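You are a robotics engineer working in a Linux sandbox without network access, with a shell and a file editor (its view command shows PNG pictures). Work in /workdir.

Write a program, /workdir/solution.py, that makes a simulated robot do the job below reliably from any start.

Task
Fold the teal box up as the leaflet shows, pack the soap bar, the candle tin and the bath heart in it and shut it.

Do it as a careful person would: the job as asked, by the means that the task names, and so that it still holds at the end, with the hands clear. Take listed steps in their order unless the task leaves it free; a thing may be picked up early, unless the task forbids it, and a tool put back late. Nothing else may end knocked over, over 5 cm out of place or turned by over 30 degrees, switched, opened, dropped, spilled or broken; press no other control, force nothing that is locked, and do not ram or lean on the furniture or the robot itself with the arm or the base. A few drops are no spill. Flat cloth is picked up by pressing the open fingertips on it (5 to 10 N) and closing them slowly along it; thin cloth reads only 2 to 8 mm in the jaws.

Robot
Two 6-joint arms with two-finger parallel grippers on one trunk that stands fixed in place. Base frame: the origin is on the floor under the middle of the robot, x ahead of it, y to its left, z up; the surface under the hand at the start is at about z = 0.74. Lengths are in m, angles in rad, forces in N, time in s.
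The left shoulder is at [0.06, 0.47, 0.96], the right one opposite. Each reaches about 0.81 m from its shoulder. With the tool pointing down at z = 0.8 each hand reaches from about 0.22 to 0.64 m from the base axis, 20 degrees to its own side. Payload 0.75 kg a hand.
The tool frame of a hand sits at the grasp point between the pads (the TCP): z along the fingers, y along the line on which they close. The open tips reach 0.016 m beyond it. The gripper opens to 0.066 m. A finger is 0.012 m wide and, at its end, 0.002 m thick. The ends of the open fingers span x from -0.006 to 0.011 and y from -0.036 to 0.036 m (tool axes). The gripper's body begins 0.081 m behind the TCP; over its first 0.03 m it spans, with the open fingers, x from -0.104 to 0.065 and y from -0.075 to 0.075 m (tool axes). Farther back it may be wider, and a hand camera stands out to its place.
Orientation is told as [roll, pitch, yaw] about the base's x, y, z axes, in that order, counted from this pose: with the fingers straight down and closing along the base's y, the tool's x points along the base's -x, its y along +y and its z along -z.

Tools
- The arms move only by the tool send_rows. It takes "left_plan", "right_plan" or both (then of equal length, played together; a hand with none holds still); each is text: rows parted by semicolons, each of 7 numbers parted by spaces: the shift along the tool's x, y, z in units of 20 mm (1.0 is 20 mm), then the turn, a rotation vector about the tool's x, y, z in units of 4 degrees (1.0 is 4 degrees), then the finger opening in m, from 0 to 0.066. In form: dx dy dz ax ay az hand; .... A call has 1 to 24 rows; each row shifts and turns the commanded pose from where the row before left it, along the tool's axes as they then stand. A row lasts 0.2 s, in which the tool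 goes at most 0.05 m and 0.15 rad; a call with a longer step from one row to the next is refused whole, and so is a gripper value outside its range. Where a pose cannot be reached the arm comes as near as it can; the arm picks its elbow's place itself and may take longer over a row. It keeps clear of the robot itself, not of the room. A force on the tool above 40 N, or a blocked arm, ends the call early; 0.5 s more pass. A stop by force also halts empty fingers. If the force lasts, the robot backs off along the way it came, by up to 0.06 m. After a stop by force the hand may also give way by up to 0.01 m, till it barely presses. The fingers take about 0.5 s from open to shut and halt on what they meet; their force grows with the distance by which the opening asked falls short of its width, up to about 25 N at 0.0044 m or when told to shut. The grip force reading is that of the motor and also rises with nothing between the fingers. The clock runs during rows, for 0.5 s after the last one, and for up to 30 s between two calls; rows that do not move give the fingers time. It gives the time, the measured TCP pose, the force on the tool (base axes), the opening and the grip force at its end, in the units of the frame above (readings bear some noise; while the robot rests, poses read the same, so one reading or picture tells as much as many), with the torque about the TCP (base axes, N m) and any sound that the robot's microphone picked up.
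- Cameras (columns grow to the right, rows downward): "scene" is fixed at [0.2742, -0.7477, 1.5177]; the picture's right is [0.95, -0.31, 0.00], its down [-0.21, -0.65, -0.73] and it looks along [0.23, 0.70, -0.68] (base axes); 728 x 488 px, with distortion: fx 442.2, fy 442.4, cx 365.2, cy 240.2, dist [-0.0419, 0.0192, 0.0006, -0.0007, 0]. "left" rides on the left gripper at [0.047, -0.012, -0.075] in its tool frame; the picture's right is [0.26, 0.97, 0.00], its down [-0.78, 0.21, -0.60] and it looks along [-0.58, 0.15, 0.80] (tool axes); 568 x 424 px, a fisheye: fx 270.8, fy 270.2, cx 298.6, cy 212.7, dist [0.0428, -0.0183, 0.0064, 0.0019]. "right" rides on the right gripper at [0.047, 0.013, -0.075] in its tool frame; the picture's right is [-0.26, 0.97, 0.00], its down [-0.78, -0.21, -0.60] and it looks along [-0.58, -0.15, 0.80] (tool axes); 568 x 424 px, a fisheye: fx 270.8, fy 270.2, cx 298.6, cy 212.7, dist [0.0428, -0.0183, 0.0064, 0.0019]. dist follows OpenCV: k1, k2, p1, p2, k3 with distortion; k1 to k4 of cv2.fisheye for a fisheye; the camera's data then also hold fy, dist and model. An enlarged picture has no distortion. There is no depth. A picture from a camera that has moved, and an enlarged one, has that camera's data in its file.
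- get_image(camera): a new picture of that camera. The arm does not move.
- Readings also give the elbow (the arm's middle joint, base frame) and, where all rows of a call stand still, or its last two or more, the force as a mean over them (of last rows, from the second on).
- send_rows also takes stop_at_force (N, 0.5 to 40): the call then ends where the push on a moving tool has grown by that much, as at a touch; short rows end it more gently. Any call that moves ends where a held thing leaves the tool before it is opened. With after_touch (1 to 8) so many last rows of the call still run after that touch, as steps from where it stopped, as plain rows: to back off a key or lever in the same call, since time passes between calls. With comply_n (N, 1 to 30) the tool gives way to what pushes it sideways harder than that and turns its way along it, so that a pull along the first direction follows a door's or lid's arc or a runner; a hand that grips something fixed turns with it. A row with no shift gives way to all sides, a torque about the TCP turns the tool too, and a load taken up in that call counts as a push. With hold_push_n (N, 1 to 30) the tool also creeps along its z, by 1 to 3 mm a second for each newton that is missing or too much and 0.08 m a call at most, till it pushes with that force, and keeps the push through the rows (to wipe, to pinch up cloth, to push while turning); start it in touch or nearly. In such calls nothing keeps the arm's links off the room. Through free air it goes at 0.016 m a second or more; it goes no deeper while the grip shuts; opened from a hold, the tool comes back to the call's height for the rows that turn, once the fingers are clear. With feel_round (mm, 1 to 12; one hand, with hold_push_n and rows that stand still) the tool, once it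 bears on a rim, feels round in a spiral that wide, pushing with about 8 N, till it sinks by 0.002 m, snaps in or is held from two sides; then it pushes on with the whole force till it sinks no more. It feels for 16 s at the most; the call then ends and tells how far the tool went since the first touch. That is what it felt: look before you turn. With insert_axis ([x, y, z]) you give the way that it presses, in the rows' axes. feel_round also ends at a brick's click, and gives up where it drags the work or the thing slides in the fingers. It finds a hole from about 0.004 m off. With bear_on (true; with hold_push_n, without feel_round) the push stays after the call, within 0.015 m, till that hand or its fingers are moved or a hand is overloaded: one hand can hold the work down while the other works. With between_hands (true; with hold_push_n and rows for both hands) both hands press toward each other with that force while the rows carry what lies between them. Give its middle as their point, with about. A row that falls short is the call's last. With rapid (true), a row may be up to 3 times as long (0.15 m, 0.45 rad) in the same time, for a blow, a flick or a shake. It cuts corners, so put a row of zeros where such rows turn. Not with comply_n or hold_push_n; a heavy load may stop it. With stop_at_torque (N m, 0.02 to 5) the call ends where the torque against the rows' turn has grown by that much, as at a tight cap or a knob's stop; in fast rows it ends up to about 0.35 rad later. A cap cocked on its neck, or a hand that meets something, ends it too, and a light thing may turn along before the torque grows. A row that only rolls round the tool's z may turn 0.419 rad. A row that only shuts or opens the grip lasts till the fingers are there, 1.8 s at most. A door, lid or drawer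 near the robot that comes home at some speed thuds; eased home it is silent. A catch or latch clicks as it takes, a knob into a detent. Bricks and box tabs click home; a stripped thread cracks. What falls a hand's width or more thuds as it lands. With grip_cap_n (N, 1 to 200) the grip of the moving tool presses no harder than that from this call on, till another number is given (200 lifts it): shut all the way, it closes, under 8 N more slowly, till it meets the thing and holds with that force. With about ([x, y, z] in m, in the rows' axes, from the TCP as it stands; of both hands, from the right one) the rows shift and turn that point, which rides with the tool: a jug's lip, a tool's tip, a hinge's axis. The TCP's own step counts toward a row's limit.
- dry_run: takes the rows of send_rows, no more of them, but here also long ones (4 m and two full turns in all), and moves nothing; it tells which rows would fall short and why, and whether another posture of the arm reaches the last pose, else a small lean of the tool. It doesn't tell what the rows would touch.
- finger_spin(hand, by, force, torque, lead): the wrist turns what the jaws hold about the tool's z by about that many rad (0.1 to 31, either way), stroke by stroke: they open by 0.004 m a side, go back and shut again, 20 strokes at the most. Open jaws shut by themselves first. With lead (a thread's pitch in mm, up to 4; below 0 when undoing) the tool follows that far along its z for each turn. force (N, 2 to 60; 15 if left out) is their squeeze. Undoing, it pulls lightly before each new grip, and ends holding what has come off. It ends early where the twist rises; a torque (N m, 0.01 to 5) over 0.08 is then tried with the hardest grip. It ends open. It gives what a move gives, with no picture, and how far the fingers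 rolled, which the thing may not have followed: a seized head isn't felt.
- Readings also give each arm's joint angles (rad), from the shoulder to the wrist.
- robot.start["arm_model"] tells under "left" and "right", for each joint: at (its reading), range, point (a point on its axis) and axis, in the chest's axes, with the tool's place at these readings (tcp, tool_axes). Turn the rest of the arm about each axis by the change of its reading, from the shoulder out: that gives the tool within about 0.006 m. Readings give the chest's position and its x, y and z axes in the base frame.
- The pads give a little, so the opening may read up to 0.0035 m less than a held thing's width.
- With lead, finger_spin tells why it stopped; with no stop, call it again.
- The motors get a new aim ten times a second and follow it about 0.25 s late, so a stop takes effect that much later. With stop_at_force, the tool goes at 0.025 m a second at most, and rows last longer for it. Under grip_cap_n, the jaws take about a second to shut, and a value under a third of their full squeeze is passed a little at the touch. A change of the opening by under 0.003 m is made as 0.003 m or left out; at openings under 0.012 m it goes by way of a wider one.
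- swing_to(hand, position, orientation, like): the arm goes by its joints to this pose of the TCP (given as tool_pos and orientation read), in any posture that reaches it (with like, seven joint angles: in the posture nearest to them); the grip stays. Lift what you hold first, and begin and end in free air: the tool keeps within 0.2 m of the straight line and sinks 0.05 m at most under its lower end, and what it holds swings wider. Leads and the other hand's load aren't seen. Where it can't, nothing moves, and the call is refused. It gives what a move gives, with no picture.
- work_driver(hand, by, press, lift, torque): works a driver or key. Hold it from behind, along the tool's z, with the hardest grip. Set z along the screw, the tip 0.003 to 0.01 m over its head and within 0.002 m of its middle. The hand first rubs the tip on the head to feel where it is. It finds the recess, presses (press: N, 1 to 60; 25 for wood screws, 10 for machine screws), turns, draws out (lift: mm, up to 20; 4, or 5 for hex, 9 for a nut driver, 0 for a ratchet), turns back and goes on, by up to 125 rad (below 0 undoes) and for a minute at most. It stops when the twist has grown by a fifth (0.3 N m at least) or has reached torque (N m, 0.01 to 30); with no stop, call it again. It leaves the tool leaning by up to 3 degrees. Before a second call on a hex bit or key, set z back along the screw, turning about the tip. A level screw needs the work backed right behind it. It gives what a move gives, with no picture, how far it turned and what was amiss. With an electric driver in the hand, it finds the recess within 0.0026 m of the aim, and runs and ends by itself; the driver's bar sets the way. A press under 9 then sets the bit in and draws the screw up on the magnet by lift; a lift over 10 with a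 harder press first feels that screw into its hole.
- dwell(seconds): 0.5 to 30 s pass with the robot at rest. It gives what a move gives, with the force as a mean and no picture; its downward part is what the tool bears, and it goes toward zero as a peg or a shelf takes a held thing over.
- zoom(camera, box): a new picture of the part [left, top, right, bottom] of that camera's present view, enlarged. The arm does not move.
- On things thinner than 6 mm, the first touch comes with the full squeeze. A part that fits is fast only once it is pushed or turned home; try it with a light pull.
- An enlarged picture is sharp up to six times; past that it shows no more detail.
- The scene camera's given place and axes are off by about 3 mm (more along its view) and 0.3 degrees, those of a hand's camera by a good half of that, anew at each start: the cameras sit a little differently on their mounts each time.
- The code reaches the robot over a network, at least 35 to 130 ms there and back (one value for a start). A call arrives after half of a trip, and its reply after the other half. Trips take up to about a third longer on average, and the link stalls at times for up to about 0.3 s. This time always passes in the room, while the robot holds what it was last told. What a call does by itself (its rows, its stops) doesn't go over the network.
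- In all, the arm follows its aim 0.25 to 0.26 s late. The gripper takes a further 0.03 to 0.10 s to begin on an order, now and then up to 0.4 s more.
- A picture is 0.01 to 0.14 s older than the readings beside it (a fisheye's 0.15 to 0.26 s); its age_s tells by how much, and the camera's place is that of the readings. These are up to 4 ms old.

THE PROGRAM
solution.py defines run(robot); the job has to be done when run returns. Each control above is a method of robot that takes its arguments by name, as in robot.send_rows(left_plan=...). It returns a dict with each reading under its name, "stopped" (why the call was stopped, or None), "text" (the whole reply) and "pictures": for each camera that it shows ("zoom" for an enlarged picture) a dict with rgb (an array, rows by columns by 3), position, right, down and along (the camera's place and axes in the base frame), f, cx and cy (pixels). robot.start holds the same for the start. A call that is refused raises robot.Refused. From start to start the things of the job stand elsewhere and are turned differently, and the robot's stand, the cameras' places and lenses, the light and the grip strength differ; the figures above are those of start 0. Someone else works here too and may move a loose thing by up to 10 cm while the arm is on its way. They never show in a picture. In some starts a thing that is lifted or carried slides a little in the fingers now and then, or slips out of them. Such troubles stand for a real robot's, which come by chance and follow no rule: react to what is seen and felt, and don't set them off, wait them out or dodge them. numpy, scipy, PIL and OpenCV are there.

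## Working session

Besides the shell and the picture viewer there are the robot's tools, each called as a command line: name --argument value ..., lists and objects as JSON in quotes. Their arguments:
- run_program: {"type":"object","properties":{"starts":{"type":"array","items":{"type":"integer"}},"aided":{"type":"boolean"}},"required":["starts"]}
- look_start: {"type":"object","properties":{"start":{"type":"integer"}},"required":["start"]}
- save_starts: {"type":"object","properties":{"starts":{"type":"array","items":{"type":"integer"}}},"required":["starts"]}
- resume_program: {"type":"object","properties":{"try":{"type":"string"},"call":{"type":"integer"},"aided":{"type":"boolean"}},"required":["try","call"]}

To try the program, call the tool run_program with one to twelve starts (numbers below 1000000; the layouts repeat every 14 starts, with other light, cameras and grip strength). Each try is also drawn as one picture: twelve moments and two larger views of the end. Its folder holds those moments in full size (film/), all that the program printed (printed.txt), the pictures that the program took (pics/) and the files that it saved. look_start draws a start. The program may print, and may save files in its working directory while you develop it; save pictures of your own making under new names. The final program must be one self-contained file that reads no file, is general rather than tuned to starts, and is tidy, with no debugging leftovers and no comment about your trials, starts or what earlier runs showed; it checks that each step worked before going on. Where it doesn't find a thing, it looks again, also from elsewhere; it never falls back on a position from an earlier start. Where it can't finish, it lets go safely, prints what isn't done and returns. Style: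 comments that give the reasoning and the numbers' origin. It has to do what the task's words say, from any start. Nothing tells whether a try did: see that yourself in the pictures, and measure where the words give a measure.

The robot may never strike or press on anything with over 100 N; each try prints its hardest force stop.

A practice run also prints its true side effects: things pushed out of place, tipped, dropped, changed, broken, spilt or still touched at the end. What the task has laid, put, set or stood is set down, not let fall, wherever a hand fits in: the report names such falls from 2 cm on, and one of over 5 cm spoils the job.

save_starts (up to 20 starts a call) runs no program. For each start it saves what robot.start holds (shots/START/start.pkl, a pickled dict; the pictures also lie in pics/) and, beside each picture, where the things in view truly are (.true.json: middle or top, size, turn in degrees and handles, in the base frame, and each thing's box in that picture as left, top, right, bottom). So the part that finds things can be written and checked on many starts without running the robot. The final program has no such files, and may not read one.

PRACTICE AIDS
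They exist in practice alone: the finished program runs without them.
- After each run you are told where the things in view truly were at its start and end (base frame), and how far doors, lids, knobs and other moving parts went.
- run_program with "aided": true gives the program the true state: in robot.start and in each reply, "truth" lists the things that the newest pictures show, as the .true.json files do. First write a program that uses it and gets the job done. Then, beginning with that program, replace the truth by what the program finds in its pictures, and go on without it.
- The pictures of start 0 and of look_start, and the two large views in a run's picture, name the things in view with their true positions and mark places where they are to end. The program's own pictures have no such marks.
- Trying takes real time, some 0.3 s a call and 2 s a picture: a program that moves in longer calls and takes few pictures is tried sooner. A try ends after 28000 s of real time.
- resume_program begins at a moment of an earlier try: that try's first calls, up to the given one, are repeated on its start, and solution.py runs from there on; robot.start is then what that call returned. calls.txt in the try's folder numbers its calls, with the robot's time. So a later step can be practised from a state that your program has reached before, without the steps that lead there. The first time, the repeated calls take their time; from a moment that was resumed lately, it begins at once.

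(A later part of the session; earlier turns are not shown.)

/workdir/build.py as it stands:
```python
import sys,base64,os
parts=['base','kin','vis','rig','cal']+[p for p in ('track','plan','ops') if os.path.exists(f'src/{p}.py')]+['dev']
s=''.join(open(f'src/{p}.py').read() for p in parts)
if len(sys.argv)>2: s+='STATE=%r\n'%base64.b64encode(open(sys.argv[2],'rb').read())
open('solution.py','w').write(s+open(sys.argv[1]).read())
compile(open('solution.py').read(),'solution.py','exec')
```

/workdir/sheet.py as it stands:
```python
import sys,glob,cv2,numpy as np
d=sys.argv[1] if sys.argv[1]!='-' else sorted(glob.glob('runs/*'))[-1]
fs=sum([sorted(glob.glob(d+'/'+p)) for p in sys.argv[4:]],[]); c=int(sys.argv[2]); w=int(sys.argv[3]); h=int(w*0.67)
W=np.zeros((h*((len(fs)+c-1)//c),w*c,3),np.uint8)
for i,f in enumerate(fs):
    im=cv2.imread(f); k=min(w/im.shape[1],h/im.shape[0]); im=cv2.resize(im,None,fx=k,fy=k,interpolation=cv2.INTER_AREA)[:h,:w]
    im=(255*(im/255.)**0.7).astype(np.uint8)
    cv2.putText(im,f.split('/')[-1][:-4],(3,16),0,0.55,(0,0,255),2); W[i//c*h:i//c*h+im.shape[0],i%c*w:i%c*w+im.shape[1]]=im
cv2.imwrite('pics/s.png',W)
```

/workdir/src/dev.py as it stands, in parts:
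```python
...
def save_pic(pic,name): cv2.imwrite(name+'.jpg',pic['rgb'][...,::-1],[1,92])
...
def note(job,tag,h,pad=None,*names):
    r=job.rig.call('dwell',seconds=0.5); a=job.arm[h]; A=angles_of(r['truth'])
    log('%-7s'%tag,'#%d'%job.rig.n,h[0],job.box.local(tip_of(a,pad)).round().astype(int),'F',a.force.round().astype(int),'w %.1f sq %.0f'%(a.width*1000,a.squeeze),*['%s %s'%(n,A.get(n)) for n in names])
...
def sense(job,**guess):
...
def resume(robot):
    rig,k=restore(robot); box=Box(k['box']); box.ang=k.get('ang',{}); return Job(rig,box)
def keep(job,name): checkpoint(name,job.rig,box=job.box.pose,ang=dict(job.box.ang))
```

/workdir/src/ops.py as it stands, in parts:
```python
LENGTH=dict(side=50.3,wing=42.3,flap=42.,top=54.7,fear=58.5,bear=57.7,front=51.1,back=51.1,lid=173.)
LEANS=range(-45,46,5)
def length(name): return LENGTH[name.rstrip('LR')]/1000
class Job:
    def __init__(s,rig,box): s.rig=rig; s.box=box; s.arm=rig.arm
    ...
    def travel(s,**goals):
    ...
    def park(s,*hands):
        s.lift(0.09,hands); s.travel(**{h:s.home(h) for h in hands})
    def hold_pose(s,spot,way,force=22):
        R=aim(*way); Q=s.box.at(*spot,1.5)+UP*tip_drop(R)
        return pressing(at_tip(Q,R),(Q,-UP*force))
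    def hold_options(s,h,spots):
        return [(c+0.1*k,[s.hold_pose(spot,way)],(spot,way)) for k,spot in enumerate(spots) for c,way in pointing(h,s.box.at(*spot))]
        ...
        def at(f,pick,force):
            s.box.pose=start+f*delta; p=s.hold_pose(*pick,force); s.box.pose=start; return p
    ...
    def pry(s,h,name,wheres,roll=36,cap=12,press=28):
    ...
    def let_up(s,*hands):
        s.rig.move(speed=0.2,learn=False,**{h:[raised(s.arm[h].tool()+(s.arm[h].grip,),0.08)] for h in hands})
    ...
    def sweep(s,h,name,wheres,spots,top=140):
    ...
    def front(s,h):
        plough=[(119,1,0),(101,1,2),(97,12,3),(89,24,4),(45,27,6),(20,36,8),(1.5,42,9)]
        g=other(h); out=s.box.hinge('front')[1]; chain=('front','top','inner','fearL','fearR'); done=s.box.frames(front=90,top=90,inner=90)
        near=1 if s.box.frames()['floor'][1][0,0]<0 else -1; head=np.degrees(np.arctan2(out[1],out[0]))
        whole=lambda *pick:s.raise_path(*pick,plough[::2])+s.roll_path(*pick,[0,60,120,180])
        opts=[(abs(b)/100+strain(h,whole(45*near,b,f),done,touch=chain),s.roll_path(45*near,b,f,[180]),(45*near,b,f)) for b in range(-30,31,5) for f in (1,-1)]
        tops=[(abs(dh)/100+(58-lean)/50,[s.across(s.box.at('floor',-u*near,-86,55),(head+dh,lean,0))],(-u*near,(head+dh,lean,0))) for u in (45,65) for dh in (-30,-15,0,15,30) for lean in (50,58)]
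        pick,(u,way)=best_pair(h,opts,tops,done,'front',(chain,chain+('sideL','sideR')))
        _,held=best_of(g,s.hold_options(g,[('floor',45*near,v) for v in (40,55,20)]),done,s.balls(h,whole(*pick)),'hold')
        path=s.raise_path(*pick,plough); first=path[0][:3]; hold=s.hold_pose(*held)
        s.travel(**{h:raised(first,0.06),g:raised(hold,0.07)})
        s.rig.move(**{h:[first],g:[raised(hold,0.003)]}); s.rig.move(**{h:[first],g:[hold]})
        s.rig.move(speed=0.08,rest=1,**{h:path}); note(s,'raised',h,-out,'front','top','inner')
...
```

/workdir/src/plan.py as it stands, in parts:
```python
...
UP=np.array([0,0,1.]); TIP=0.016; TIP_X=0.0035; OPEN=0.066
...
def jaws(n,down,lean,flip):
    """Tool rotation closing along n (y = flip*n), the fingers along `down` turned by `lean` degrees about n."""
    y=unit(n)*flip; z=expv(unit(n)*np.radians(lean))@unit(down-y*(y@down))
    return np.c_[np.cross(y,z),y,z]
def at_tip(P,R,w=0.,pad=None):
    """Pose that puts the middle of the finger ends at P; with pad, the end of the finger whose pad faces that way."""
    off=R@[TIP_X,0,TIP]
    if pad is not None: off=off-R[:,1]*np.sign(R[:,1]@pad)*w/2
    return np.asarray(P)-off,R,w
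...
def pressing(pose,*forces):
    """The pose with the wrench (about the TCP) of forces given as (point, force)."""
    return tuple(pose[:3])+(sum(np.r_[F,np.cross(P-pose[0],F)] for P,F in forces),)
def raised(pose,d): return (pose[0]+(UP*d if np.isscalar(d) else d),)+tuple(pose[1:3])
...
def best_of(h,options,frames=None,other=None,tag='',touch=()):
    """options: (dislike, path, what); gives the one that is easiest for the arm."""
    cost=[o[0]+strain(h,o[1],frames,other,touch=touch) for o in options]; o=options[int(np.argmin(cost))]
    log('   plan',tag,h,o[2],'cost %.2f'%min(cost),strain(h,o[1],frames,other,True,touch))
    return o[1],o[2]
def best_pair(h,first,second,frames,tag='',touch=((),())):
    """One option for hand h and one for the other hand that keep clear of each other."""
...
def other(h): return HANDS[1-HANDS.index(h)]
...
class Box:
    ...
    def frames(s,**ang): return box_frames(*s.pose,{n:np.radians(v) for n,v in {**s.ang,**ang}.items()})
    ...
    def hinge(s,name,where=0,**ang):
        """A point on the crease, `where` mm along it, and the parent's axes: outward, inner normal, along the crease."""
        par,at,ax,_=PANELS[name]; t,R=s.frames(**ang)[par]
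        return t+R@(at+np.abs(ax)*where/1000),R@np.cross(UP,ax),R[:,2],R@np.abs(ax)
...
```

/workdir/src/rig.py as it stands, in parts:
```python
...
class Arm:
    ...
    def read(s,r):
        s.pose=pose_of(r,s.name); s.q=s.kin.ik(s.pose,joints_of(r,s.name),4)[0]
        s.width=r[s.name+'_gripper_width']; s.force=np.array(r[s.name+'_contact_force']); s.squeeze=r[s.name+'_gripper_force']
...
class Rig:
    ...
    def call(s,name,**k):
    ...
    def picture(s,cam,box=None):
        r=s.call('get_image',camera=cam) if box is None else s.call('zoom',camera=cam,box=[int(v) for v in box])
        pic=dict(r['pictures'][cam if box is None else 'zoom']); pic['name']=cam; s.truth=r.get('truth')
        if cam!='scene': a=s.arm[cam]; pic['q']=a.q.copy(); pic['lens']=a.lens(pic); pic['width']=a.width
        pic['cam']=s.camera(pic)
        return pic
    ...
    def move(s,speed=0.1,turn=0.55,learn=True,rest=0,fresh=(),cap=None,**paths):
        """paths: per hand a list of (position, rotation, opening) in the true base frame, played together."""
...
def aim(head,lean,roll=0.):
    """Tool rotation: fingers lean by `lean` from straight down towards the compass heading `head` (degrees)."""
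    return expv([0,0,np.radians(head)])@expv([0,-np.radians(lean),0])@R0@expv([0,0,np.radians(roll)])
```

View /workdir/start0/pics/000_scene.png

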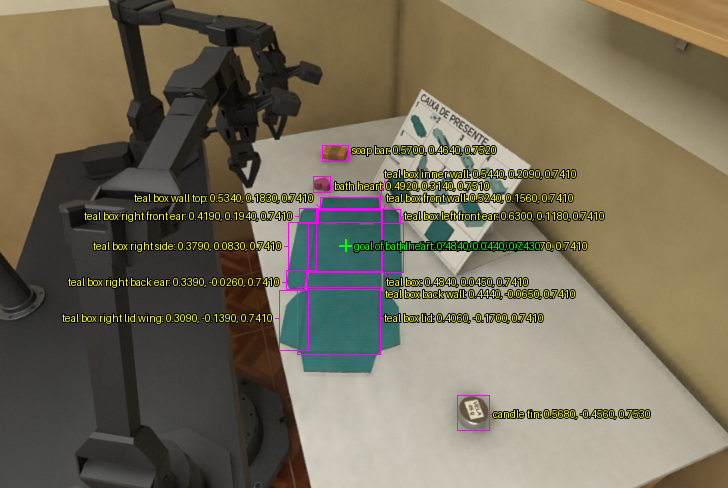

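View /workdir/runs/037_start4/film.png

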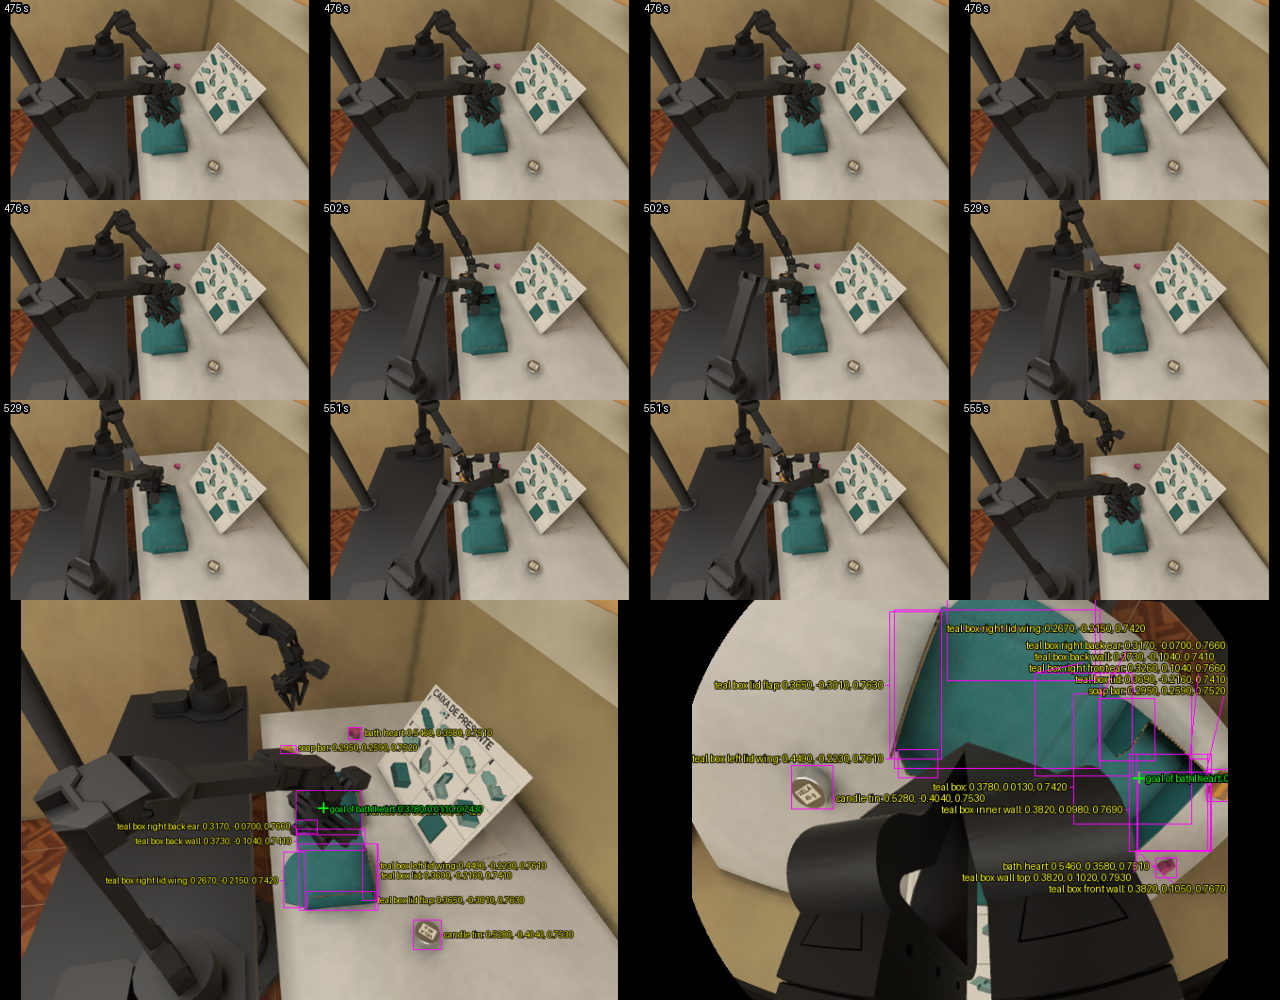

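```bash
cd /workdir && cat runs/037_start4/log.txt | cut -c1-200; ls runs; cat exp/f2.py exp/f3.py exp/f4.py; python3 -c "
import json;d=json.load(open('shots/4/pics/000_scene.true.json'));print(json.dumps(d)[:5000])"
```

```text
sense [372.5  10.1] 177.6
   plan front left (45, 20, -1) {} | (-65, (np.float64(87.64114469666757), 58, 0)) {'box': 0.58} room 0.9 cost 0.48
   plan hold right (('floor', 45, 40), (99, 10, -160)) cost 0.35 {'roll': 0.97, 'hand': 0.65}
raised  #273 l [ 47 -91  45] F [-1 10  0] w 65.9 sq 1 front 90.7 top 1.2 inner 18.4
ready   #275 l [  45 -167   60] F [-1  0  1] w 44.0 sq 0 front 46.1 top 1.2 inner 18.4
roll    #278 l [ 49 -65  70] F [-2  4  6] w 44.6 sq 2 front 90.7 top 24.6 inner 41.6
roll    #280 l [ 49 -61  51] F [0 2 3] w 41.8 sq 1 front 90.7 top 57.1 inner 47.4
roll    #282 l [ 51 -59  33] F [-1  3  4] w 34.3 sq 1 front 90.5 top 84.4 inner 47.9
roll    #284 l [ 50 -69  23] F [-4  9  8] w 23.0 sq 5 front 90.5 top 97.9 inner 57.8
low     #286 l [ 48 -66  13] F [-1  0  6] w 26.7 sq 2 front 90.5 top 97.7 inner 59.2
pinch   #288 l [ 48 -84  14] F [-3  1  4] w 8.4 sq 26 front 90.0 top 70.1 inner 110.0
drag    #290 l [ 48 -84  14] F [-2 -2 17] w 8.4 sq 26 front 90.0 top 70.5 inner 109.6
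ease    #292 l [ 48 -84  13] F [-2 -1  6] w 8.9 sq 9 front 89.7 top 78.9 inner 101.5
pinch   #294 l [ 48 -84  13] F [-1 -2 -6] w 8.1 sq 33 front 89.7 top 78.9 inner 101.5
drag    #296 l [ 47 -85  13] F [ 1 -3 12] w 8.1 sq 33 front 89.7 top 78.9 inner 101.5
ease    #298 l [ 47 -84  12] F [ 0 -3  6] w 8.9 sq 8 front 89.7 top 80.1 inner 100.3
  [299] heard: click, click
press 8 #307 r [ -65 -104   57] F [-2 -1  9] w 0.0 sq 25 front 89.7 top 80.2 inner 100.2
open    #309 l [ 44 -74  14] F [ 0 -1 -2] w 40.0 sq 0 front 89.6 top 80.2 inner 98.9
sense [375.7  12.4] 177.5 fearR 90 sideL 90 fearL 90
checkpoint f call 313
002_start8
003_start8
004_start4
005_start4
005_start7
006_start4
007_start4
008_start4
009_start4
010_start4
011_start4
012_start4
013_start4
014_start4
015_start4
016_start4
017_start4
018_start4
019_start4
020_start4
021_start4
022_start4
023_start4
024_start4
025_start4
026_start4
027_start4
028_start4
029_start4
030_start4
031_start4
032_start4
033_start4
034_start4
035_start4
036_start4
037_start4
def run(robot):
    j=resume(robot); B=j.box; sense(j)
    def fold(name,wp,ws,spots,top):
        for i in range(3):
            ok=j.pry('right',name,wp); sense(j,**{name:15})
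            if ok: break
        j.sweep('right',name,ws,spots,top=top); sense(j,**{name:76 if 'side' in name else 94}); j.park('left','right')
    spots=dict(left=[('floor',0,-30),('floor',0,-60)],right=[('lid',0,200)])
    j.slide(np.array([0.35,0.0,np.pi]),spots); sense(j); j.park('left','right')
    fold('wingL',[10,30],[0],[('lid',50,160),('back',50,120)],172)
    fold('sideL',[60,40,75],[20,40],[('floor',55,-20),('floor',55,-50)],143)
    j.slide(np.array([0.39,0.0,np.pi]),spots); sense(j); j.park('left','right')
    keep(j,'a')
    fold('wingR',[10,30],[0],[('lid',-40,160),('back',-50,120)],172)
    fold('sideR',[20,50,75],[20,40],[('floor',-45,-20),('floor',-45,-50)],143)
    keep(j,'b')
    for h,n in (('right','bearL'),('right','bearR'),('left','fearL'),('left','fearR')):
        j.ear(h,n); sense(j,**{n:90}); j.park('left','right')
        if B.ang[n]<60: break
    keep(j,'c')
import re
def run(robot):
    j=resume(robot); rig=j.rig; j.park('left','right'); out=[]
    rig.move(left=[([0.3,0.45,0.95],aim(0,0))])
    a=j.arm['right']
    for y in (-0.2,0.0):
      for lean,head in ((0,0),(25,180),(25,90)):
        for roll in (0,90,-90):
          for w in (0.0,0.066):
            for z in (0.756,0.80):
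                if y==0 and (lean or z>0.76): continue
                R=aim(head,lean,roll) if head!=180 else expv([0,np.radians(lean),0])@aim(0,0,roll)
                if head==90: R=expv([np.radians(lean),0,0])@aim(0,0,roll)
                p=np.array([0.31,y,z]); rows=rows_between(a.cmd,(p+[0,0,0.1],R),1,w)+rows_between((p+[0,0,0.1],R),(p,R),1,w)+rows_between((p,R),(p-[0.132,0,0],R),22,w)
                t=rig.call('dry_run',right_plan=fmt(rows))['text']; m=re.search(r'row (\d+)[^\n]*?body; short by ([\d.]+)',t)
                if len(out)<1: log(t[:600])
                x=None if not m else 0.31-0.006*(int(m.group(1))-2)+float(m.group(2))
                out.append((y,z,R,w,x,m and m.group(1),t[:200]))
    pickle.dump(out,open('probe.pkl','wb'))
def run(robot):
    j=resume(robot); B=j.box; sense(j)
    def fold(name,wp,ws,spots,top):
        for i in range(3):
            ok=j.pry('right',name,wp); sense(j,**{name:15})
            if ok: break
        j.sweep('right',name,ws,spots,top=top); sense(j,**{name:76 if 'side' in name else 94}); j.park('left','right')
    fold('sideR',[20,50,75],[20,40],[('floor',-45,-20),('floor',-45,-50)],143)
    keep(j,'b')
    for h,n in (('right','bearL'),('right','bearR'),('left','fearL'),('left','fearR')):
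        j.ear(h,n); sense(j,**{n:90}); j.park('left','right'); snap(j)
        if B.ang[n]<60: break
    keep(j,'c')
{"time_s": 0.0, "things": [{"name": "teal box", "centre": [0.368, -0.004, 0.741], "size": [0.173, 0.183, 0.003], "yaw": 178.0, "tilt": 0, "foot_top_z": [0.74, 0.743], "box": [327, 229, 412, 293]}, {"name": "soap bar", "centre": [0.3, 0.245, 0.752], "size": [0.075, 0.05, 0.024], "yaw": 112.0, "tilt": 0, "foot_top_z": [0.74, 0.764], "box": [313, 181, 342, 206]}, {"name": "teal box inside", "top": [0.368, -0.006, 0.743], "size": [0.146, 0.146], "yaw": 178.0}, {"name": "candle tin", "centre": [0.528, -0.404, 0.753], "size": [0.052, 0.052, 0.027], "yaw": 135.0, "tilt": 0, "foot_top_z": [0.74, 0.767], "box": [478, 390, 512, 426]}, {"name": "bath heart", "centre": [0.546, 0.358, 0.751], "size": [0.05, 0.045, 0.022], "yaw": 119.0, "tilt": 0, "foot_top_z": [0.74, 0.762], "box": [399, 155, 415, 170]}, {"name": "teal box back wall", "centre": [0.364, -0.121, 0.741], "moves": "turns", "axis": [-1.0, 0.03, 0.0], "pivot": [0.365, -0.095, 0.741], "now": -0.0, "shut_open": [90.0, 0.0], "box": [332, 286, 416, 312]}, {"name": "teal box right back ear", "centre": [0.252, -0.117, 0.741], "handles": [[0.256, -0.139, 0.741]], "moves": "turns", "axis": [-1.0, 0.03, 0.0], "pivot": [0.253, -0.088, 0.741], "now": 0.0, "shut_open": [90.0, 0.0], "box": [310, 291, 332, 316]}, {"name": "teal box right side", "centre": [0.256, 0.0, 0.741], "moves": "turns", "axis": [0.03, 1.0, 0.0], "pivot": [0.282, -0.001, 0.741], "now": 0.0, "shut_open": [90.0, 0.0], "box": [306, 236, 332, 295]}, {"name": "teal box left back ear", "centre": [0.476, -0.124, 0.741], "handles": [[0.465, -0.146, 0.741]], "moves": "turns", "axis": [-1.0, 0.03, 0.0], "pivot": [0.478, -0.096, 0.741], "now": 0.0, "shut_open":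 [90.0, 0.0], "box": [413, 282, 437, 306]}, {"name": "teal box lid", "centre": [0.361, -0.233, 0.741], "moves": "turns", "axis": [-1.0, 0.03, 0.0], "pivot": [0.363, -0.146, 0.741], "now": 0.0, "shut_open": [90.0, 0.0], "box": [336, 304, 433, 388]}, {"name": "teal box left side", "centre": [0.48, -0.008, 0.741], "moves": "turns", "axis": [-0.03, -1.0, 0.0], "pivot": [0.455, -0.007, 0.741], "now": 0.0, "shut_open": [90.0, 0.0], "box": [398, 228, 434, 285]}, {"name": "teal box right lid wing", "centre": [0.259, -0.233, 0.741], "handles": [[0.243, -0.244, 0.741]], "moves": "turns", "axis": [0.03, 1.0, 0.0], "pivot": [0.279, -0.23, 0.741], "now": 0.0, "shut_open": [90.0, 0.0], "box": [317, 314, 343, 384]}, {"name": "teal box inner wall", "centre": [0.374, 0.171, 0.741], "handles": [[0.375, 0.188, 0.741]], "moves": "turns", "axis": [1.0, -0.03, 0.0], "pivot": [0.373, 0.145, 0.741], "now": 0.0, "shut_open": [90.0, 0.0], "box": [327, 202, 393, 219]}, {"name": "teal box wall top", "centre": [0.373, 0.142, 0.741], "moves": "turns", "axis": [1.0, -0.03, 0.0], "pivot": [0.373, 0.139, 0.741], "now": -0.0, "shut_open": [90.0, 0.0], "box": [327, 214, 393, 221]}, {"name": "teal box right front ear", "centre": [0.26, 0.117, 0.741], "handles": [[0.265, 0.14, 0.741]], "moves": "turns", "axis": [1.0, -0.03, 0.0], "pivot": [0.258, 0.088, 0.741], "now": -0.0, "shut_open": [90.0, 0.0], "box": [306, 220, 326, 238]}, {"name": "teal box front wall", "centre": [0.372, 0.113, 0.741], "moves": "turns", "axis": [1.0, -0.03, 0.0], "pivot": [0.371, 0.088, 0.741], "now": -0.0, "shut_open": [90.0, 0.0], "box": [326, 216, 398, 235]}]}
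```

```bash
cd /workdir && python3 - <<'E'
s=open('src/ops.py').read()
s=s.replace("LEANS=range(-45,46,5)\n","LEANS=range(-45,46,5)\nRADIUS=([30,180],[0.022,0.036]); PUSH=([20,60,90,120,150,180],[0,6,13,13,8,6])\n")
s+='''    def flap_path(s,b,f,totals,w):
        path=[]
        for t in totals:
            ang=dict(back=0.56*t,lid=0.44*t,flap=92-0.3*t); R=s.box.frames(**ang)['flap'][1]
            path.append(at_tip(s.box.at('flap',0,337,**ang),jaws(R[:,2],-R[:,1],b,f),w))
        return path
    def lift_lid(s,h,top=55):
        g=other(h); opts=[(abs(b)/60,s.flap_path(b,f,(0,top/2,top),0.03),(b,f)) for b in LEANS for f in (1,-1)]
        pick,held=best_pair(h,opts,s.hold_options(g,[('floor',0,v) for v in (20,0,-20)]),s.box.frames(),'lift lid',(('flap',),()))
        first=s.flap_path(*pick,[0],0.03)[0]; hold=s.hold_pose(*held)
        s.travel(**{h:raised(first,0.05),g:raised(hold,0.08)})
        s.rig.move(**{h:[first],g:[raised(hold,0.003)]}); s.rig.move(**{h:[first],g:[hold]})
        s.rig.move(rest=4,cap=12,**{h:s.flap_path(*pick,[0],0.)}); note(s,'pinch',h,None,'flap')
        s.rig.move(rest=2,learn=False,**{h:s.flap_path(*pick,np.linspace(5,top,8),0.)}); note(s,'lifted',h,None,'flap','lid','back')
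        s.rig.move(learn=False,**{h:s.flap_path(*pick,np.linspace(top-8,0.5*top-10,5),0.)})
        last=s.flap_path(*pick,[0.5*top-10],0.04)[0]
        s.rig.move(rest=2,cap=200,learn=False,**{h:[last]}); note(s,'let go',h,None,'flap','lid','back')
        s.rig.move(learn=False,**{h:[raised(last,-last[1][:,2]*0.05)]}); s.let_up(g)
'''
open('src/ops.py','w').write(s)
E
cat > exp/g1.py <<'E'
def run(robot):
    j=resume(robot); B=j.box; sense(j)
    for i in range(3):
        ok=j.pry('right','wingR',[10,30]); sense(j,wingR=15)
        if ok: break
    j.sweep('right','wingR',[0],[('lid',-40,160),('lid',0,160),('back',0,120)],top=172); sense(j,wingR=94); j.park('left','right')
    keep(j,'g')
    j.lift_lid('right'); sense(j,back=12,lid=8); j.park('left','right'); keep(j,'h')
E
python3 build.py exp/g1.py runs/037_start4/cp_f.pkl && python3 fake.py v
```

```text
fake ok: 63 s, least wrist bend {'left': 29, 'right': 26}
   plan pry wingR right (10, 0, -1) cost 0.79 {'stand': 0.11}
rolled  #321 r [108 245  12] F [0 0 0] w 45.3 sq 5 wingR None
   plan sweep wingR right (0, -5, -1) {'stand': 0.87} | (('lid', 0, 160), (-83, 40, -90)) {'shoulder': 0.5, 'box': 0.81, 'fingers': 0.67} room 0.7 cost 1.04
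swept   #328 r [ 48 233   1] F [0 0 0] w 66.0 sq 5 wingR None
checkpoint g call 333
   plan lift lid right (0, 1) {} | (('floor', 0, 20), (-97, 10, 0)) {} room 1.4 cost 0.07
pinch   #338 r [  7 316  17] F [0 0 0] w 0.0 sq 5 flap None
lifted  #340 r [  0 218 186] F [0 0 0] w 0.0 sq 5 flap None lid None back None
let go  #343 r [ -2 298  84] F [0 0 0] w 40.0 sq 5 flap None lid None back None
checkpoint h call 347
```

resume_program --try "037_start4" --call 313 --aided true

```text
start 4: the program ran to its end; ended at 625 s after 38 calls; force stops 0; side effects: none; picture: runs/038_start4/film.png
truly, at the start (base frame, m): teal box middle [0.368, -0.004, 0.741], turned 178.0 degrees; soap bar middle [0.3, 0.245, 0.752], turned 112.0 degrees; teal box inside top [0.368, -0.006, 0.743], turned 178.0 degrees; candle tin middle [0.528, -0.404, 0.753], turned 135.0 degrees; bath heart middle [0.546, 0.358, 0.751], turned 119.0 degrees; teal box back wall middle [0.364, -0.121, 0.741], turned to -0.0 degrees (shut 90.0, open 0.0); teal box right back ear middle [0.252, -0.117, 0.741], turned to 0.0 degrees (shut 90.0, open 0.0); teal box right side middle [0.256, 0.0, 0.741], turned to 0.0 degrees (shut 90.0, open 0.0); teal box left back ear middle [0.476, -0.124, 0.741], turned to 0.0 degrees (shut 90.0, open 0.0); teal box lid middle [0.361, -0.233, 0.741], turned to 0.0 degrees (shut 90.0, open 0.0); teal box left side middle [0.48, -0.008, 0.741], turned to 0.0 degrees (shut 90.0, open 0.0); teal box right lid wing middle [0.259, -0.233, 0.741], turned to 0.0 degrees (shut 90.0, open 0.0); teal box inner wall middle [0.374, 0.171, 0.741], turned to 0.0 degrees (shut 90.0, open 0.0); teal box wall top middle [0.373, 0.142, 0.741], turned to -0.0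 degrees (shut 90.0, open 0.0); teal box right front ear middle [0.26, 0.117, 0.741], turned to -0.0 degrees (shut 90.0, open 0.0); teal box front wall middle [0.372, 0.113, 0.741], turned to -0.0 degrees (shut 90.0, open 0.0)
truly, at the end (base frame, m): teal box middle [0.374, 0.026, 0.741], turned 178.0 degrees; soap bar middle [0.295, 0.259, 0.752], turned 101.0 degrees; teal box inside top [0.374, 0.025, 0.743], turned 178.0 degrees; candle tin middle [0.528, -0.404, 0.753], turned 135.0 degrees; bath heart middle [0.546, 0.358, 0.751], turned 119.0 degrees; teal box lid flap middle [0.366, -0.278, 0.815], turned to 87.5 degrees (shut 90.0, open 0.0); teal box right lid wing middle [0.288, -0.195, 0.792], turned to 94.0 degrees (shut 90.0, open 0.0); teal box lid middle [0.368, -0.199, 0.772], turned to 4.9 degrees (shut 90.0, open 0.0); teal box left lid wing middle [0.449, -0.2, 0.792], turned to 94.0 degrees (shut 90.0, open 0.0); teal box wall top middle [0.377, 0.115, 0.793], turned to 80.2 degrees (shut 90.0, open 0.0); teal box right front ear middle [0.32, 0.116, 0.766], turned to 89.6 degrees (shut 90.0, open 0.0); teal box front wall middle [0.377, 0.118, 0.767], turned to 89.5 degrees (shut 90.0, open 0.0); teal box inner wall middle [0.376, 0.111, 0.769], turned to 98.8 degrees (shut 90.0, open 0.0); teal box left front ear middle [0.434, 0.113, 0.767], turned to 89.6 degrees (shut 90.0, open 0.0); teal box back wall middle [0.371, -0.09, 0.746], turned to 9.8 degrees (shut 90.0, open 0.0); teal box right back ear middle [0.315, -0.058, 0.766], turned to 94.5 degrees (shut 90.0, open 0.0)
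truly, parts that move: teal box back wall turns from 90 (shut) to 0 (open) degrees: -0 at the start, -0.1 to 34.8 on the way, 9.8 at the end; teal box right back ear turns from 90 (shut) to 0 (open) degrees: 0 at the start, 0 to 94.6 on the way, 94.5 at the end; teal box right side turns from 90 (shut) to 0 (open) degrees: 0 at the start, 0 to 91.8 on the way, 91.5 at the end; teal box left back ear turns from 90 (shut) to 0 (open) degrees: 0 at the start, 0 to 93 on the way, 92.9 at the end; teal box lid turns from 90 (shut) to 0 (open) degrees: 0 at the start, 0 to 19.7 on the way, 4.9 at the end; teal box left side turns from 90 (shut) to 0 (open) degrees: 0 at the start, 0 to 90.3 on the way, 90.3 at the end; teal box right lid wing turns from 90 (shut) to 0 (open) degrees: 0 at the start, 0 to 172 on the way, 94 at the end; teal box inner wall turns from 90 (shut) to 0 (open) degrees: 0 at the start, 0 to 110.1 on the way, 98.8 at the end
```

```bash
cd /workdir && ./L 200
```

```text
sense [375.6  12.4] 177.6
   plan pry wingR right (10, 0, -1) cost 0.78 {'stand': 0.12}
rolled  #322 r [114 241  30] F [-7 -5 34] w 48.6 sq 12 wingR 44.0
sense [378.5  13.7] 178.0 wingR 20
   plan sweep wingR right (0, -5, -1) {} | (('lid', 0, 160), (-83, 40, -90)) {'shoulder': 0.47, 'box': 0.84, 'fingers': 0.7} room 0.7 cost 1.03
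swept   #330 r [ 50 229   8] F [-4 -1  9] w 65.1 sq 1 wingR 172.0
sense [373.4  23. ] 178.0 wingR 94
checkpoint g call 336
   plan lift lid right (0, 1) {} | (('floor', 0, 20), (-16, 10, 0)) {} room 1.3 cost 0.07
pinch   #341 r [  3 315  22] F [3 2 0] w 2.4 sq 14 flap 90.7
lifted  #343 r [  2 219 187] F [-5 -6  1] w 2.4 sq 14 flap 77.9 lid 19.7 back 34.8
let go  #346 r [  1 301  83] F [ 2  2 -1] w 40.2 sq 0 flap 87.5 lid 5.3 back 10.0
sense [371.7  25.6] 178.4 lid 5 back 10 flap 88
checkpoint h call 351
```

```bash
cd /workdir && cat >> src/ops.py <<'E'
    def lid_path(s,head,roll,totals,force=3,v=295):
        path=[]
        for t in totals:
            back=np.interp(t,[0,55,120,160,180],[0,33,67,83,90]); ang=dict(back=back,lid=t-back); n=s.box.frames(**ang)['lid'][1][:,2]
            R=aim(head,np.interp(t,[60,180],[58,25]),roll); P=s.box.at('lid',0,v,-1.5,**ang)-n*0.0052*abs(n@R[:,0])
            path.append(pressing(at_tip(P,R),(P,n*force)))
        return path
E
cat > exp/g2.py <<'E'
def run(robot):
    s=resume(robot); B=s.box; sense(s); h,g='right','left'; N=('back','lid','flap','wingL','wingR')
    fwd=B.hinge('front')[1]; head=np.degrees(np.arctan2(fwd[1],fwd[0])); t0=B.ang['back']+B.ang['lid']
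    opts=[(abs(dh)/100,s.lid_path(head+dh,roll,[t0,60,120,180]),(head+dh,roll)) for dh in (-30,-15,0,15) for roll in (0,90,-90)]
    _,pick=best_of(h,opts,None,None,'lid')
    _,held=best_of(g,s.hold_options(g,[('floor',0,v) for v in (-10,-30)]),B.frames(back=70,lid=55),None,'hold'); hold=s.hold_pose(*held)
    first=s.lid_path(*pick,[t0-5])[0][:3]; away=raised(first,-fwd*0.05)
    s.travel(**{h:raised(away,0.06),g:raised(hold,0.08)})
    s.rig.move(**{h:[away],g:[raised(hold,0.003)]}); s.rig.move(**{h:[first],g:[hold]}); note(s,'under',h,None,*N)
    for a,b in ((t0,60),(60,90),(90,120)):
        s.rig.move(**{h:s.lid_path(*pick,np.linspace(a,b,5)[1:])}); note(s,'lid %d'%b,h,None,*N)
    s.rig.move(learn=False,**{g:[raised(hold,0.065),raised(hold,UP*0.08+fwd*0.15)]}); note(s,'alone',h,None,*N)
    keep(s,'i')
    for a,b in ((120,140),(140,155),(155,165),(165,172),(172,180)):
        s.rig.move(speed=0.05,**{h:s.lid_path(*pick,np.linspace(a,b,4)[1:])}); note(s,'lid %d'%b,h,None,*N); save_pic(s.rig.picture(g),'p%d'%b)
    s.rig.move(rest=2,**{h:s.lid_path(*pick,[180],12)}); note(s,'press',h,None,*N); s.rig.call('dwell',seconds=4);  note(s,'press',h,None,*N)
    for b in (175,165,150):
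        s.rig.move(learn=False,**{h:s.lid_path(*pick,[b],0)}); note(s,'lid %d'%b,h,None,*N)
    sense(s)
E
python3 build.py exp/g2.py runs/038_start4/cp_h.pkl && python3 fake.py v
```

```text
fake ok: 39 s, least wrist bend {'left': 31, 'right': 40}
   plan lid right (np.float64(88.42446617374121), 90) cost 0.00 {}
   plan hold left (('floor', 0, -10), (-94, 30, -160)) cost 0.36 {'box': 0.98}
under   #355 r [ -1 292  31] F [0 0 0] w 0.0 sq 5 back None lid None flap None wingL None wingR None
lid 60  #357 r [  1 206 173] F [0 0 0] w 0.0 sq 5 back None lid None flap None wingL None wingR None
lid 90  #359 r [  4 120 195] F [0 0 0] w 0.0 sq 5 back None lid None flap None wingL None wingR None
lid 120 #361 r [  6  33 179] F [0 0 0] w 0.0 sq 5 back None lid None flap None wingL None wingR None
alone   #363 r [  6  33 179] F [0 0 0] w 0.0 sq 5 back None lid None flap None wingL None wingR None
checkpoint i call 363
lid 140 #365 r [  5 -12 146] F [0 0 0] w 0.0 sq 5 back None lid None flap None wingL None wingR None
lid 155 #368 r [  4 -38 112] F [0 0 0] w 0.0 sq 5 back None lid None flap None wingL None wingR None
lid 165 #371 r [  3 -49  87] F [0 0 0] w 0.0 sq 5 back None lid None flap None wingL None wingR None
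lid 172 #374 r [  2 -54  68] F [0 0 0] w 0.0 sq 5 back None lid None flap None wingL None wingR None
lid 180 #377 r [  2 -57  47] F [0 0 0] w 0.0 sq 5 back None lid None flap None wingL None wingR None
press   #380 r [  6 -48  26] F [0 0 0] w 0.0 sq 5 back None lid None flap None wingL None wingR None
press   #382 r [  6 -48  26] F [0 0 0] w 0.0 sq 5 back None lid None flap None wingL None wingR None
lid 175 #384 r [ -4 -55  73] F [0 0 0] w 0.0 sq 5 back None lid None flap None wingL None wingR None
lid 165 #386 r [ -4 -46  99] F [0 0 0] w 0.0 sq 5 back None lid None flap None wingL None wingR None
lid 150 #388 r [ -3 -25 135] F [0 0 0] w 0.0 sq 5 back None lid None flap None wingL None wingR None
```

resume_program --try "038_start4" --call 351 --aided true

```text
start 4: the program ran to its end; ended at 676 s after 39 calls; force stops 0; side effects: flat box lid is still touched; picture: runs/039_start4/film.png
truly, at the start (base frame, m): teal box middle [0.368, -0.004, 0.741], turned 178.0 degrees; soap bar middle [0.3, 0.245, 0.752], turned 112.0 degrees; teal box inside top [0.368, -0.006, 0.743], turned 178.0 degrees; candle tin middle [0.528, -0.404, 0.753], turned 135.0 degrees; bath heart middle [0.546, 0.358, 0.751], turned 119.0 degrees; teal box back wall middle [0.364, -0.121, 0.741], turned to -0.0 degrees (shut 90.0, open 0.0); teal box right back ear middle [0.252, -0.117, 0.741], turned to 0.0 degrees (shut 90.0, open 0.0); teal box right side middle [0.256, 0.0, 0.741], turned to 0.0 degrees (shut 90.0, open 0.0); teal box left back ear middle [0.476, -0.124, 0.741], turned to 0.0 degrees (shut 90.0, open 0.0); teal box lid middle [0.361, -0.233, 0.741], turned to 0.0 degrees (shut 90.0, open 0.0); teal box left side middle [0.48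, -0.008, 0.741], turned to 0.0 degrees (shut 90.0, open 0.0); teal box right lid wing middle [0.259, -0.233, 0.741], turned to 0.0 degrees (shut 90.0, open 0.0); teal box inner wall middle [0.374, 0.171, 0.741], turned to 0.0 degrees (shut 90.0, open 0.0); teal box wall top middle [0.373, 0.142, 0.741], turned to -0.0 degrees (shut 90.0, open 0.0); teal box right front ear middle [0.26, 0.117, 0.741], turned to -0.0 degrees (shut 90.0, open 0.0); teal box front wall middle [0.372, 0.113, 0.741], turned to -0.0 degrees (shut 90.0, open 0.0)
truly, at the end (base frame, m): teal box middle [0.365, 0.205, 0.742], turned -171.0 degrees; soap bar middle [0.279, 0.324, 0.752], turned 99.0 degrees; candle tin middle [0.528, -0.404, 0.753], turned 135.0 degrees; bath heart middle [0.546, 0.358, 0.751], turned 119.0 degrees; teal box lid middle [0.387, 0.067, 0.87], turned to 10.7 degrees (shut 90.0, open 0.0); teal box lid flap middle [0.387, 0.061, 0.959], turned to 87.5 degrees (shut 90.0, open 0.0); teal box right lid wing middle [0.304, 0.072, 0.879], turned to 93.9 degrees (shut 90.0, open 0.0); teal box left lid wing middle [0.464, 0.097, 0.879], turned to 94.0 degrees (shut 90.0, open 0.0); teal box left side middle [0.451, 0.218, 0.767], turned to 90.3 degrees (shut 90.0, open 0.0); teal box wall top middle [0.352, 0.293, 0.793], turned to 80.3 degrees (shut 90.0, open 0.0); teal box left back ear middle [0.436, 0.128, 0.767], turned to 92.7 degrees (shut 90.0, open 0.0); teal box inner wall middle [0.352, 0.289, 0.769], turned to 98.8 degrees (shut 90.0, open 0.0); teal box back wall middle [0.381, 0.103, 0.764], turned to 62.4 degrees (shut 90.0, open 0.0); teal box right side middle [0.28, 0.192, 0.767], turned to 91.5 degrees (shut 90.0, open 0.0); teal box right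 back ear middle [0.322, 0.112, 0.766], turned to 94.2 degrees (shut 90.0, open 0.0); leaflet middle [0.695, -0.024, 0.873], turned -83.0 degrees
truly, parts that move: teal box back wall turns from 90 (shut) to 0 (open) degrees: -0 at the start, -0.1 to 90.6 on the way, 62.4 at the end; teal box right back ear turns from 90 (shut) to 0 (open) degrees: 0 at the start, 0 to 94.6 on the way, 94.2 at the end; teal box right side turns from 90 (shut) to 0 (open) degrees: 0 at the start, 0 to 91.5 on the way, 91.5 at the end; teal box left back ear turns from 90 (shut) to 0 (open) degrees: 0 at the start, 0 to 93 on the way, 92.7 at the end; teal box lid turns from 90 (shut) to 0 (open) degrees: 0 at the start, 0 to 22.6 on the way, 10.7 at the end; teal box left side turns from 90 (shut) to 0 (open) degrees: 0 at the start, 0 to 90.3 on the way, 90.3 at the end; teal box right lid wing turns from 90 (shut) to 0 (open) degrees: 0 at the start, 0 to 172 on the way, 93.9 at the end; teal box inner wall turns from 90 (shut) to 0 (open) degrees: 0 at the start, 0 to 98.8 on the way, 98.8 at the end
```

```bash
cd /workdir && ./L 200
```

```text
sense [371.7  25.6] 178.4
   plan lid right (np.float64(88.42893686482992), 90) cost 0.00 {}
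   plan hold left (('floor', 0, -10), (-94, 30, -160)) cost 0.36 {'box': 0.98}
under   #356 r [  1 292  32] F [-2 -1  1] w 0.0 sq 23 back None lid 5.1 flap 87.5 wingL 94.0 wingR 94.0
lid 60  #358 r [ -1 210 167] F [ 0 -2 -3] w 0.0 sq 22 back None lid 19.6 flap 87.5 wingL 94.0 wingR 94.0
lid 90  #360 r [  0 123 196] F [-3 -3  0] w 0.0 sq 22 back None lid 19.8 flap 87.5 wingL 94.0 wingR 94.0
lid 120 #362 r [ -2  37 182] F [-2 -4  0] w 0.0 sq 23 back 90.6 lid 22.6 flap 87.5 wingL 94.0 wingR 94.0
alone   #364 r [ -1  36 182] F [-2 -3  0] w 0.0 sq 23 back None lid 11.1 flap 87.5 wingL 94.0 wingR 93.9
checkpoint i call 364
lid 140 #366 r [ -3 -10 149] F [-3 -4 -1] w 0.0 sq 23 back 70.5 lid 12.6 flap 87.5 wingL 94.0 wingR 93.9
lid 155 #369 r [ -5 -39 121] F [-3 -5  4] w 0.0 sq 23 back 73.2 lid 14.1 flap 87.5 wingL 94.0 wingR 93.9
lid 165 #372 r [ -2 -49  90] F [-3 -4  0] w 0.0 sq 23 back 80.6 lid 16.9 flap None wingL 94.0 wingR 93.9
lid 172 #375 r [ -6 -54  72] F [-4 -6  2] w 0.0 sq 23 back 84.2 lid 16.4 flap None wingL 94.0 wingR 93.9
lid 180 #378 r [ -7 -58  50] F [-4 -7  2] w 0.0 sq 23 back 88.3 lid 16.2 flap None wingL 94.0 wingR 93.9
press   #381 r [ -4 -51  33] F [-1 -2  1] w 0.0 sq 23 back 89.3 lid 15.7 flap None wingL 94.0 wingR 93.9
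press   #383 r [ -4 -51  33] F [-1 -3  2] w 0.0 sq 23 back 89.3 lid 15.7 flap None wingL 94.0 wingR 93.9
lid 175 #385 r [ -7 -55  61] F [ 3  6 -2] w 0.0 sq 23 back 71.8 lid 12.2 flap None wingL 94.0 wingR None
lid 165 #387 r [ -5 -48  88] F [ 4  5 -1] w 0.0 sq 23 back 70.9 lid 12.1 flap None wingL 94.0 wingR 93.9
lid 150 #389 r [ -6 -28 125] F [ 2  4 -1] w 0.0 sq 23 back 62.4 lid 10.7 flap 87.5 wingL 94.0 wingR 93.9
sense [362.6 204.4] -171.2 lid 11 back 62
```

```bash
cd /workdir && python3 - <<'E'
s=open('src/ops.py').read()
s=s.replace("back=np.interp(t,[0,55,120,160,180],[0,33,67,83,90])","back=np.interp(t,[0,55,110,135,160,172,180],[0,35,90,88,83,84,90])").replace("force=3,v=295","force=2,v=298")
open('src/ops.py','w').write(s)
s=open('exp/g2.py').read()
s=s.replace("B.frames(back=70,lid=55)","B.frames(back=90,lid=42)").replace("((t0,60),(60,90),(90,120))","((t0,60),(60,110),(110,132))").replace("((120,140),(140,155),(155,165),(165,172),(172,180))","((132,150),(150,160),(160,166),(166,172),(172,180))")
s=s.replace("[raised(hold,0.065),raised(hold,UP*0.08+fwd*0.15)]","[raised(hold,0.004),raised(hold,UP*0.065+fwd*0.06),raised(hold,UP*0.08+fwd*0.17)]").replace("[0,60,120,180]","[t0,60,120,180]")
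open('exp/g2.py','w').write(s)
E
python3 build.py exp/g2.py runs/038_start4/cp_h.pkl && python3 fake.py v | head -3
```

```text
fake ok: 41 s, least wrist bend {'left': 14, 'right': 40}
   plan lid right (np.float64(88.42446617374121), 90) cost 0.00 {}
   plan hold left (('floor', 0, -10), (-74, 40, -160)) cost 1.76 {'bend': 0.35, 'box': 0.08, 'fingers': 0.75}
```

resume_program --try "038_start4" --call 351 --aided true

```text
start 4: the program crashed; ended at 635 s after 5 calls; force stops 1, the hardest at 48 N; side effects: flat box right side is still touched; picture: runs/040_start4/film.png
truly, at the start (base frame, m): teal box middle [0.368, -0.004, 0.741], turned 178.0 degrees; soap bar middle [0.3, 0.245, 0.752], turned 112.0 degrees; teal box inside top [0.368, -0.006, 0.743], turned 178.0 degrees; candle tin middle [0.528, -0.404, 0.753], turned 135.0 degrees; bath heart middle [0.546, 0.358, 0.751], turned 119.0 degrees; teal box back wall middle [0.364, -0.121, 0.741], turned to -0.0 degrees (shut 90.0, open 0.0); teal box right back ear middle [0.252, -0.117, 0.741], turned to 0.0 degrees (shut 90.0, open 0.0); teal box right side middle [0.256, 0.0, 0.741], turned to 0.0 degrees (shut 90.0, open 0.0); teal box left back ear middle [0.476, -0.124, 0.741], turned to 0.0 degrees (shut 90.0, open 0.0); teal box lid middle [0.361, -0.233, 0.741], turned to 0.0 degrees (shut 90.0, open 0.0); teal box left side middle [0.48, -0.008, 0.741], turned to 0.0 degrees (shut 90.0, open 0.0); teal box right lid wing middle [0.259, -0.233, 0.741], turned to 0.0 degrees (shut 90.0, open 0.0); teal box inner wall middle [0.374, 0.171, 0.741], turned to 0.0 degrees (shut 90.0, open 0.0); teal box wall top middle [0.373, 0.142, 0.741], turned to -0.0 degrees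 (shut 90.0, open 0.0); teal box right front ear middle [0.26, 0.117, 0.741], turned to -0.0 degrees (shut 90.0, open 0.0); teal box front wall middle [0.372, 0.113, 0.741], turned to -0.0 degrees (shut 90.0, open 0.0)
truly, at the end (base frame, m): teal box middle [0.377, 0.024, 0.741], turned 179.0 degrees; soap bar middle [0.295, 0.259, 0.752], turned 101.0 degrees; teal box inside top [0.376, 0.023, 0.743], turned 179.0 degrees; candle tin middle [0.528, -0.404, 0.753], turned 135.0 degrees; bath heart middle [0.546, 0.358, 0.751], turned 119.0 degrees; teal box lid flap middle [0.371, -0.28, 0.816], turned to 87.5 degrees (shut 90.0, open 0.0); teal box inner wall middle [0.378, 0.109, 0.769], turned to 98.8 degrees (shut 90.0, open 0.0); teal box front wall middle [0.378, 0.116, 0.767], turned to 89.5 degrees (shut 90.0, open 0.0); teal box wall top middle [0.378, 0.113, 0.793], turned to 80.2 degrees (shut 90.0, open 0.0); teal box lid middle [0.372, -0.201, 0.773], turned to 5.1 degrees (shut 90.0, open 0.0); teal box right front ear middle [0.322, 0.114, 0.766], turned to 89.6 degrees (shut 90.0, open 0.0); teal box right side middle [0.291, 0.026, 0.767], turned to 91.5 degrees (shut 90.0, open 0.0); teal box left side middle [0.463, 0.023, 0.767], turned to 90.3 degrees (shut 90.0, open 0.0); teal box right lid wing middle [0.292, -0.198, 0.793], turned to 94.0 degrees (shut 90.0, open 0.0); teal box left lid wing middle [0.453, -0.201, 0.793], turned to 94.0 degrees (shut 90.0, open 0.0); teal box right back ear middle [0.318, -0.061, 0.766], turned to 94.5 degrees (shut 90.0, open 0.0)
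truly, parts that move: teal box back wall turns from 90 (shut) to 0 (open) degrees: -0 at the start, -0 to 9.8 on the way, 9.7 at the end; teal box right back ear turns from 90 (shut) to 0 (open) degrees: 0 at the start, 0 to 94.5 on the way, 94.5 at the end; teal box right side turns from 90 (shut) to 0 (open) degrees: 0 at the start, 0 to 91.5 on the way, 91.5 at the end; teal box left back ear turns from 90 (shut) to 0 (open) degrees: 0 at the start, 0 to 92.9 on the way, 92.9 at the end; teal box lid turns from 90 (shut) to 0 (open) degrees: 0 at the start, 0 to 5.1 on the way, 5.1 at the end; teal box left side turns from 90 (shut) to 0 (open) degrees: 0 at the start, 0 to 90.3 on the way, 90.3 at the end; teal box right lid wing turns from 90 (shut) to 0 (open) degrees: 0 at the start, 0 to 94 on the way, 94 at the end; teal box inner wall turns from 90 (shut) to 0 (open) degrees: 0 at the start, 0 to 98.8 on the way, 98.8 at the end
stopped at call 356: stopped in row 4 (left hand): the force on the tool passed its limit at 48 N (the readings are from after the stop); the commanded pose is now the measured one
```

```bash
cd /workdir && ./L 200; python3 sheet.py - 3 500 'p1*.jpg'
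```

```text
sense [371.7  25.6] 178.5
   plan lid right (np.float64(88.4536239374921), 90) cost 0.00 {}
   plan hold left (('floor', 0, -10), (-74, 40, -160)) cost 1.76 {'bend': 0.35, 'box': 0.08, 'fingers': 0.75}
  [356] stopped in row 4 (left hand): the force on the tool passed its limit at 48 N (the readings are from after the stop); the commanded pose is now the measured oneTraceback (most recent call last):
  File "/workdir/sheet.py", line 9, in <module>
    cv2.imwrite('pics/s.png',W)
    ~~~~~~~~~~~^^^^^^^^^^^^^^^^
cv2.error: OpenCV(4.12.0) /io/opencv/modules/imgcodecs/src/loadsave.cpp:1146: error: (-215:Assertion failed) !_img.empty() in function 'imwrite'
```

View /workdir/pics/s.png

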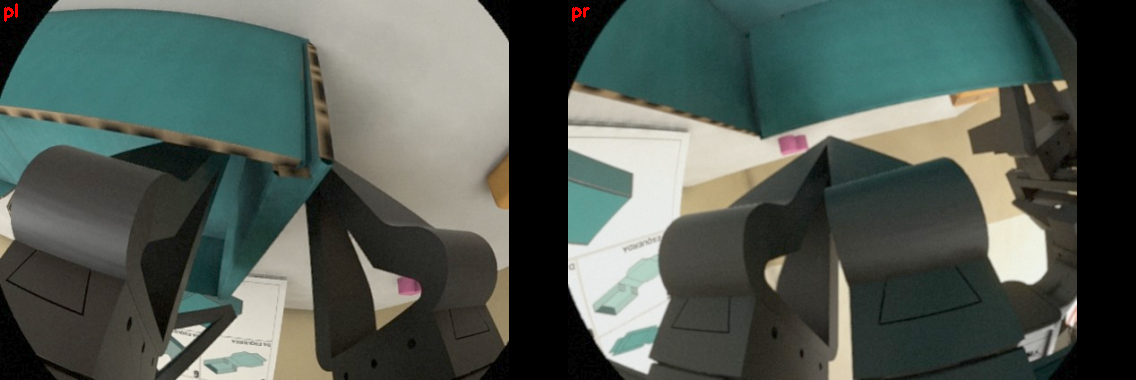

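```bash
cd /workdir && ls runs/040_start4/film; python3 - <<'E'
import cv2,glob
f=sorted(glob.glob('runs/040_start4/film/*'))[-1]; a=cv2.imread(f); print(a.shape)
b=cv2.imread('runs/040_start4/film.png')[600:]
import numpy as np
h,w=a.shape[:2]; a=a[int(h*.15):int(h*.65),int(w*.35):int(w*.7)]; a=cv2.resize(a,None,fx=2.2,fy=2.2,interpolation=cv2.INTER_CUBIC); a=(255*(a/255.)**0.6).astype(np.uint8)
cv2.imwrite('pics/s.png',a)
E
```

```text
00_622s.png
01_622s.png
02_622s.png
03_625s.png
04_625s.png
05_625s.png
06_625s.png
07_625s.png
08_625s.png
09_635s.png
10_635s.png
11_635s.png
(400, 640, 3)
```

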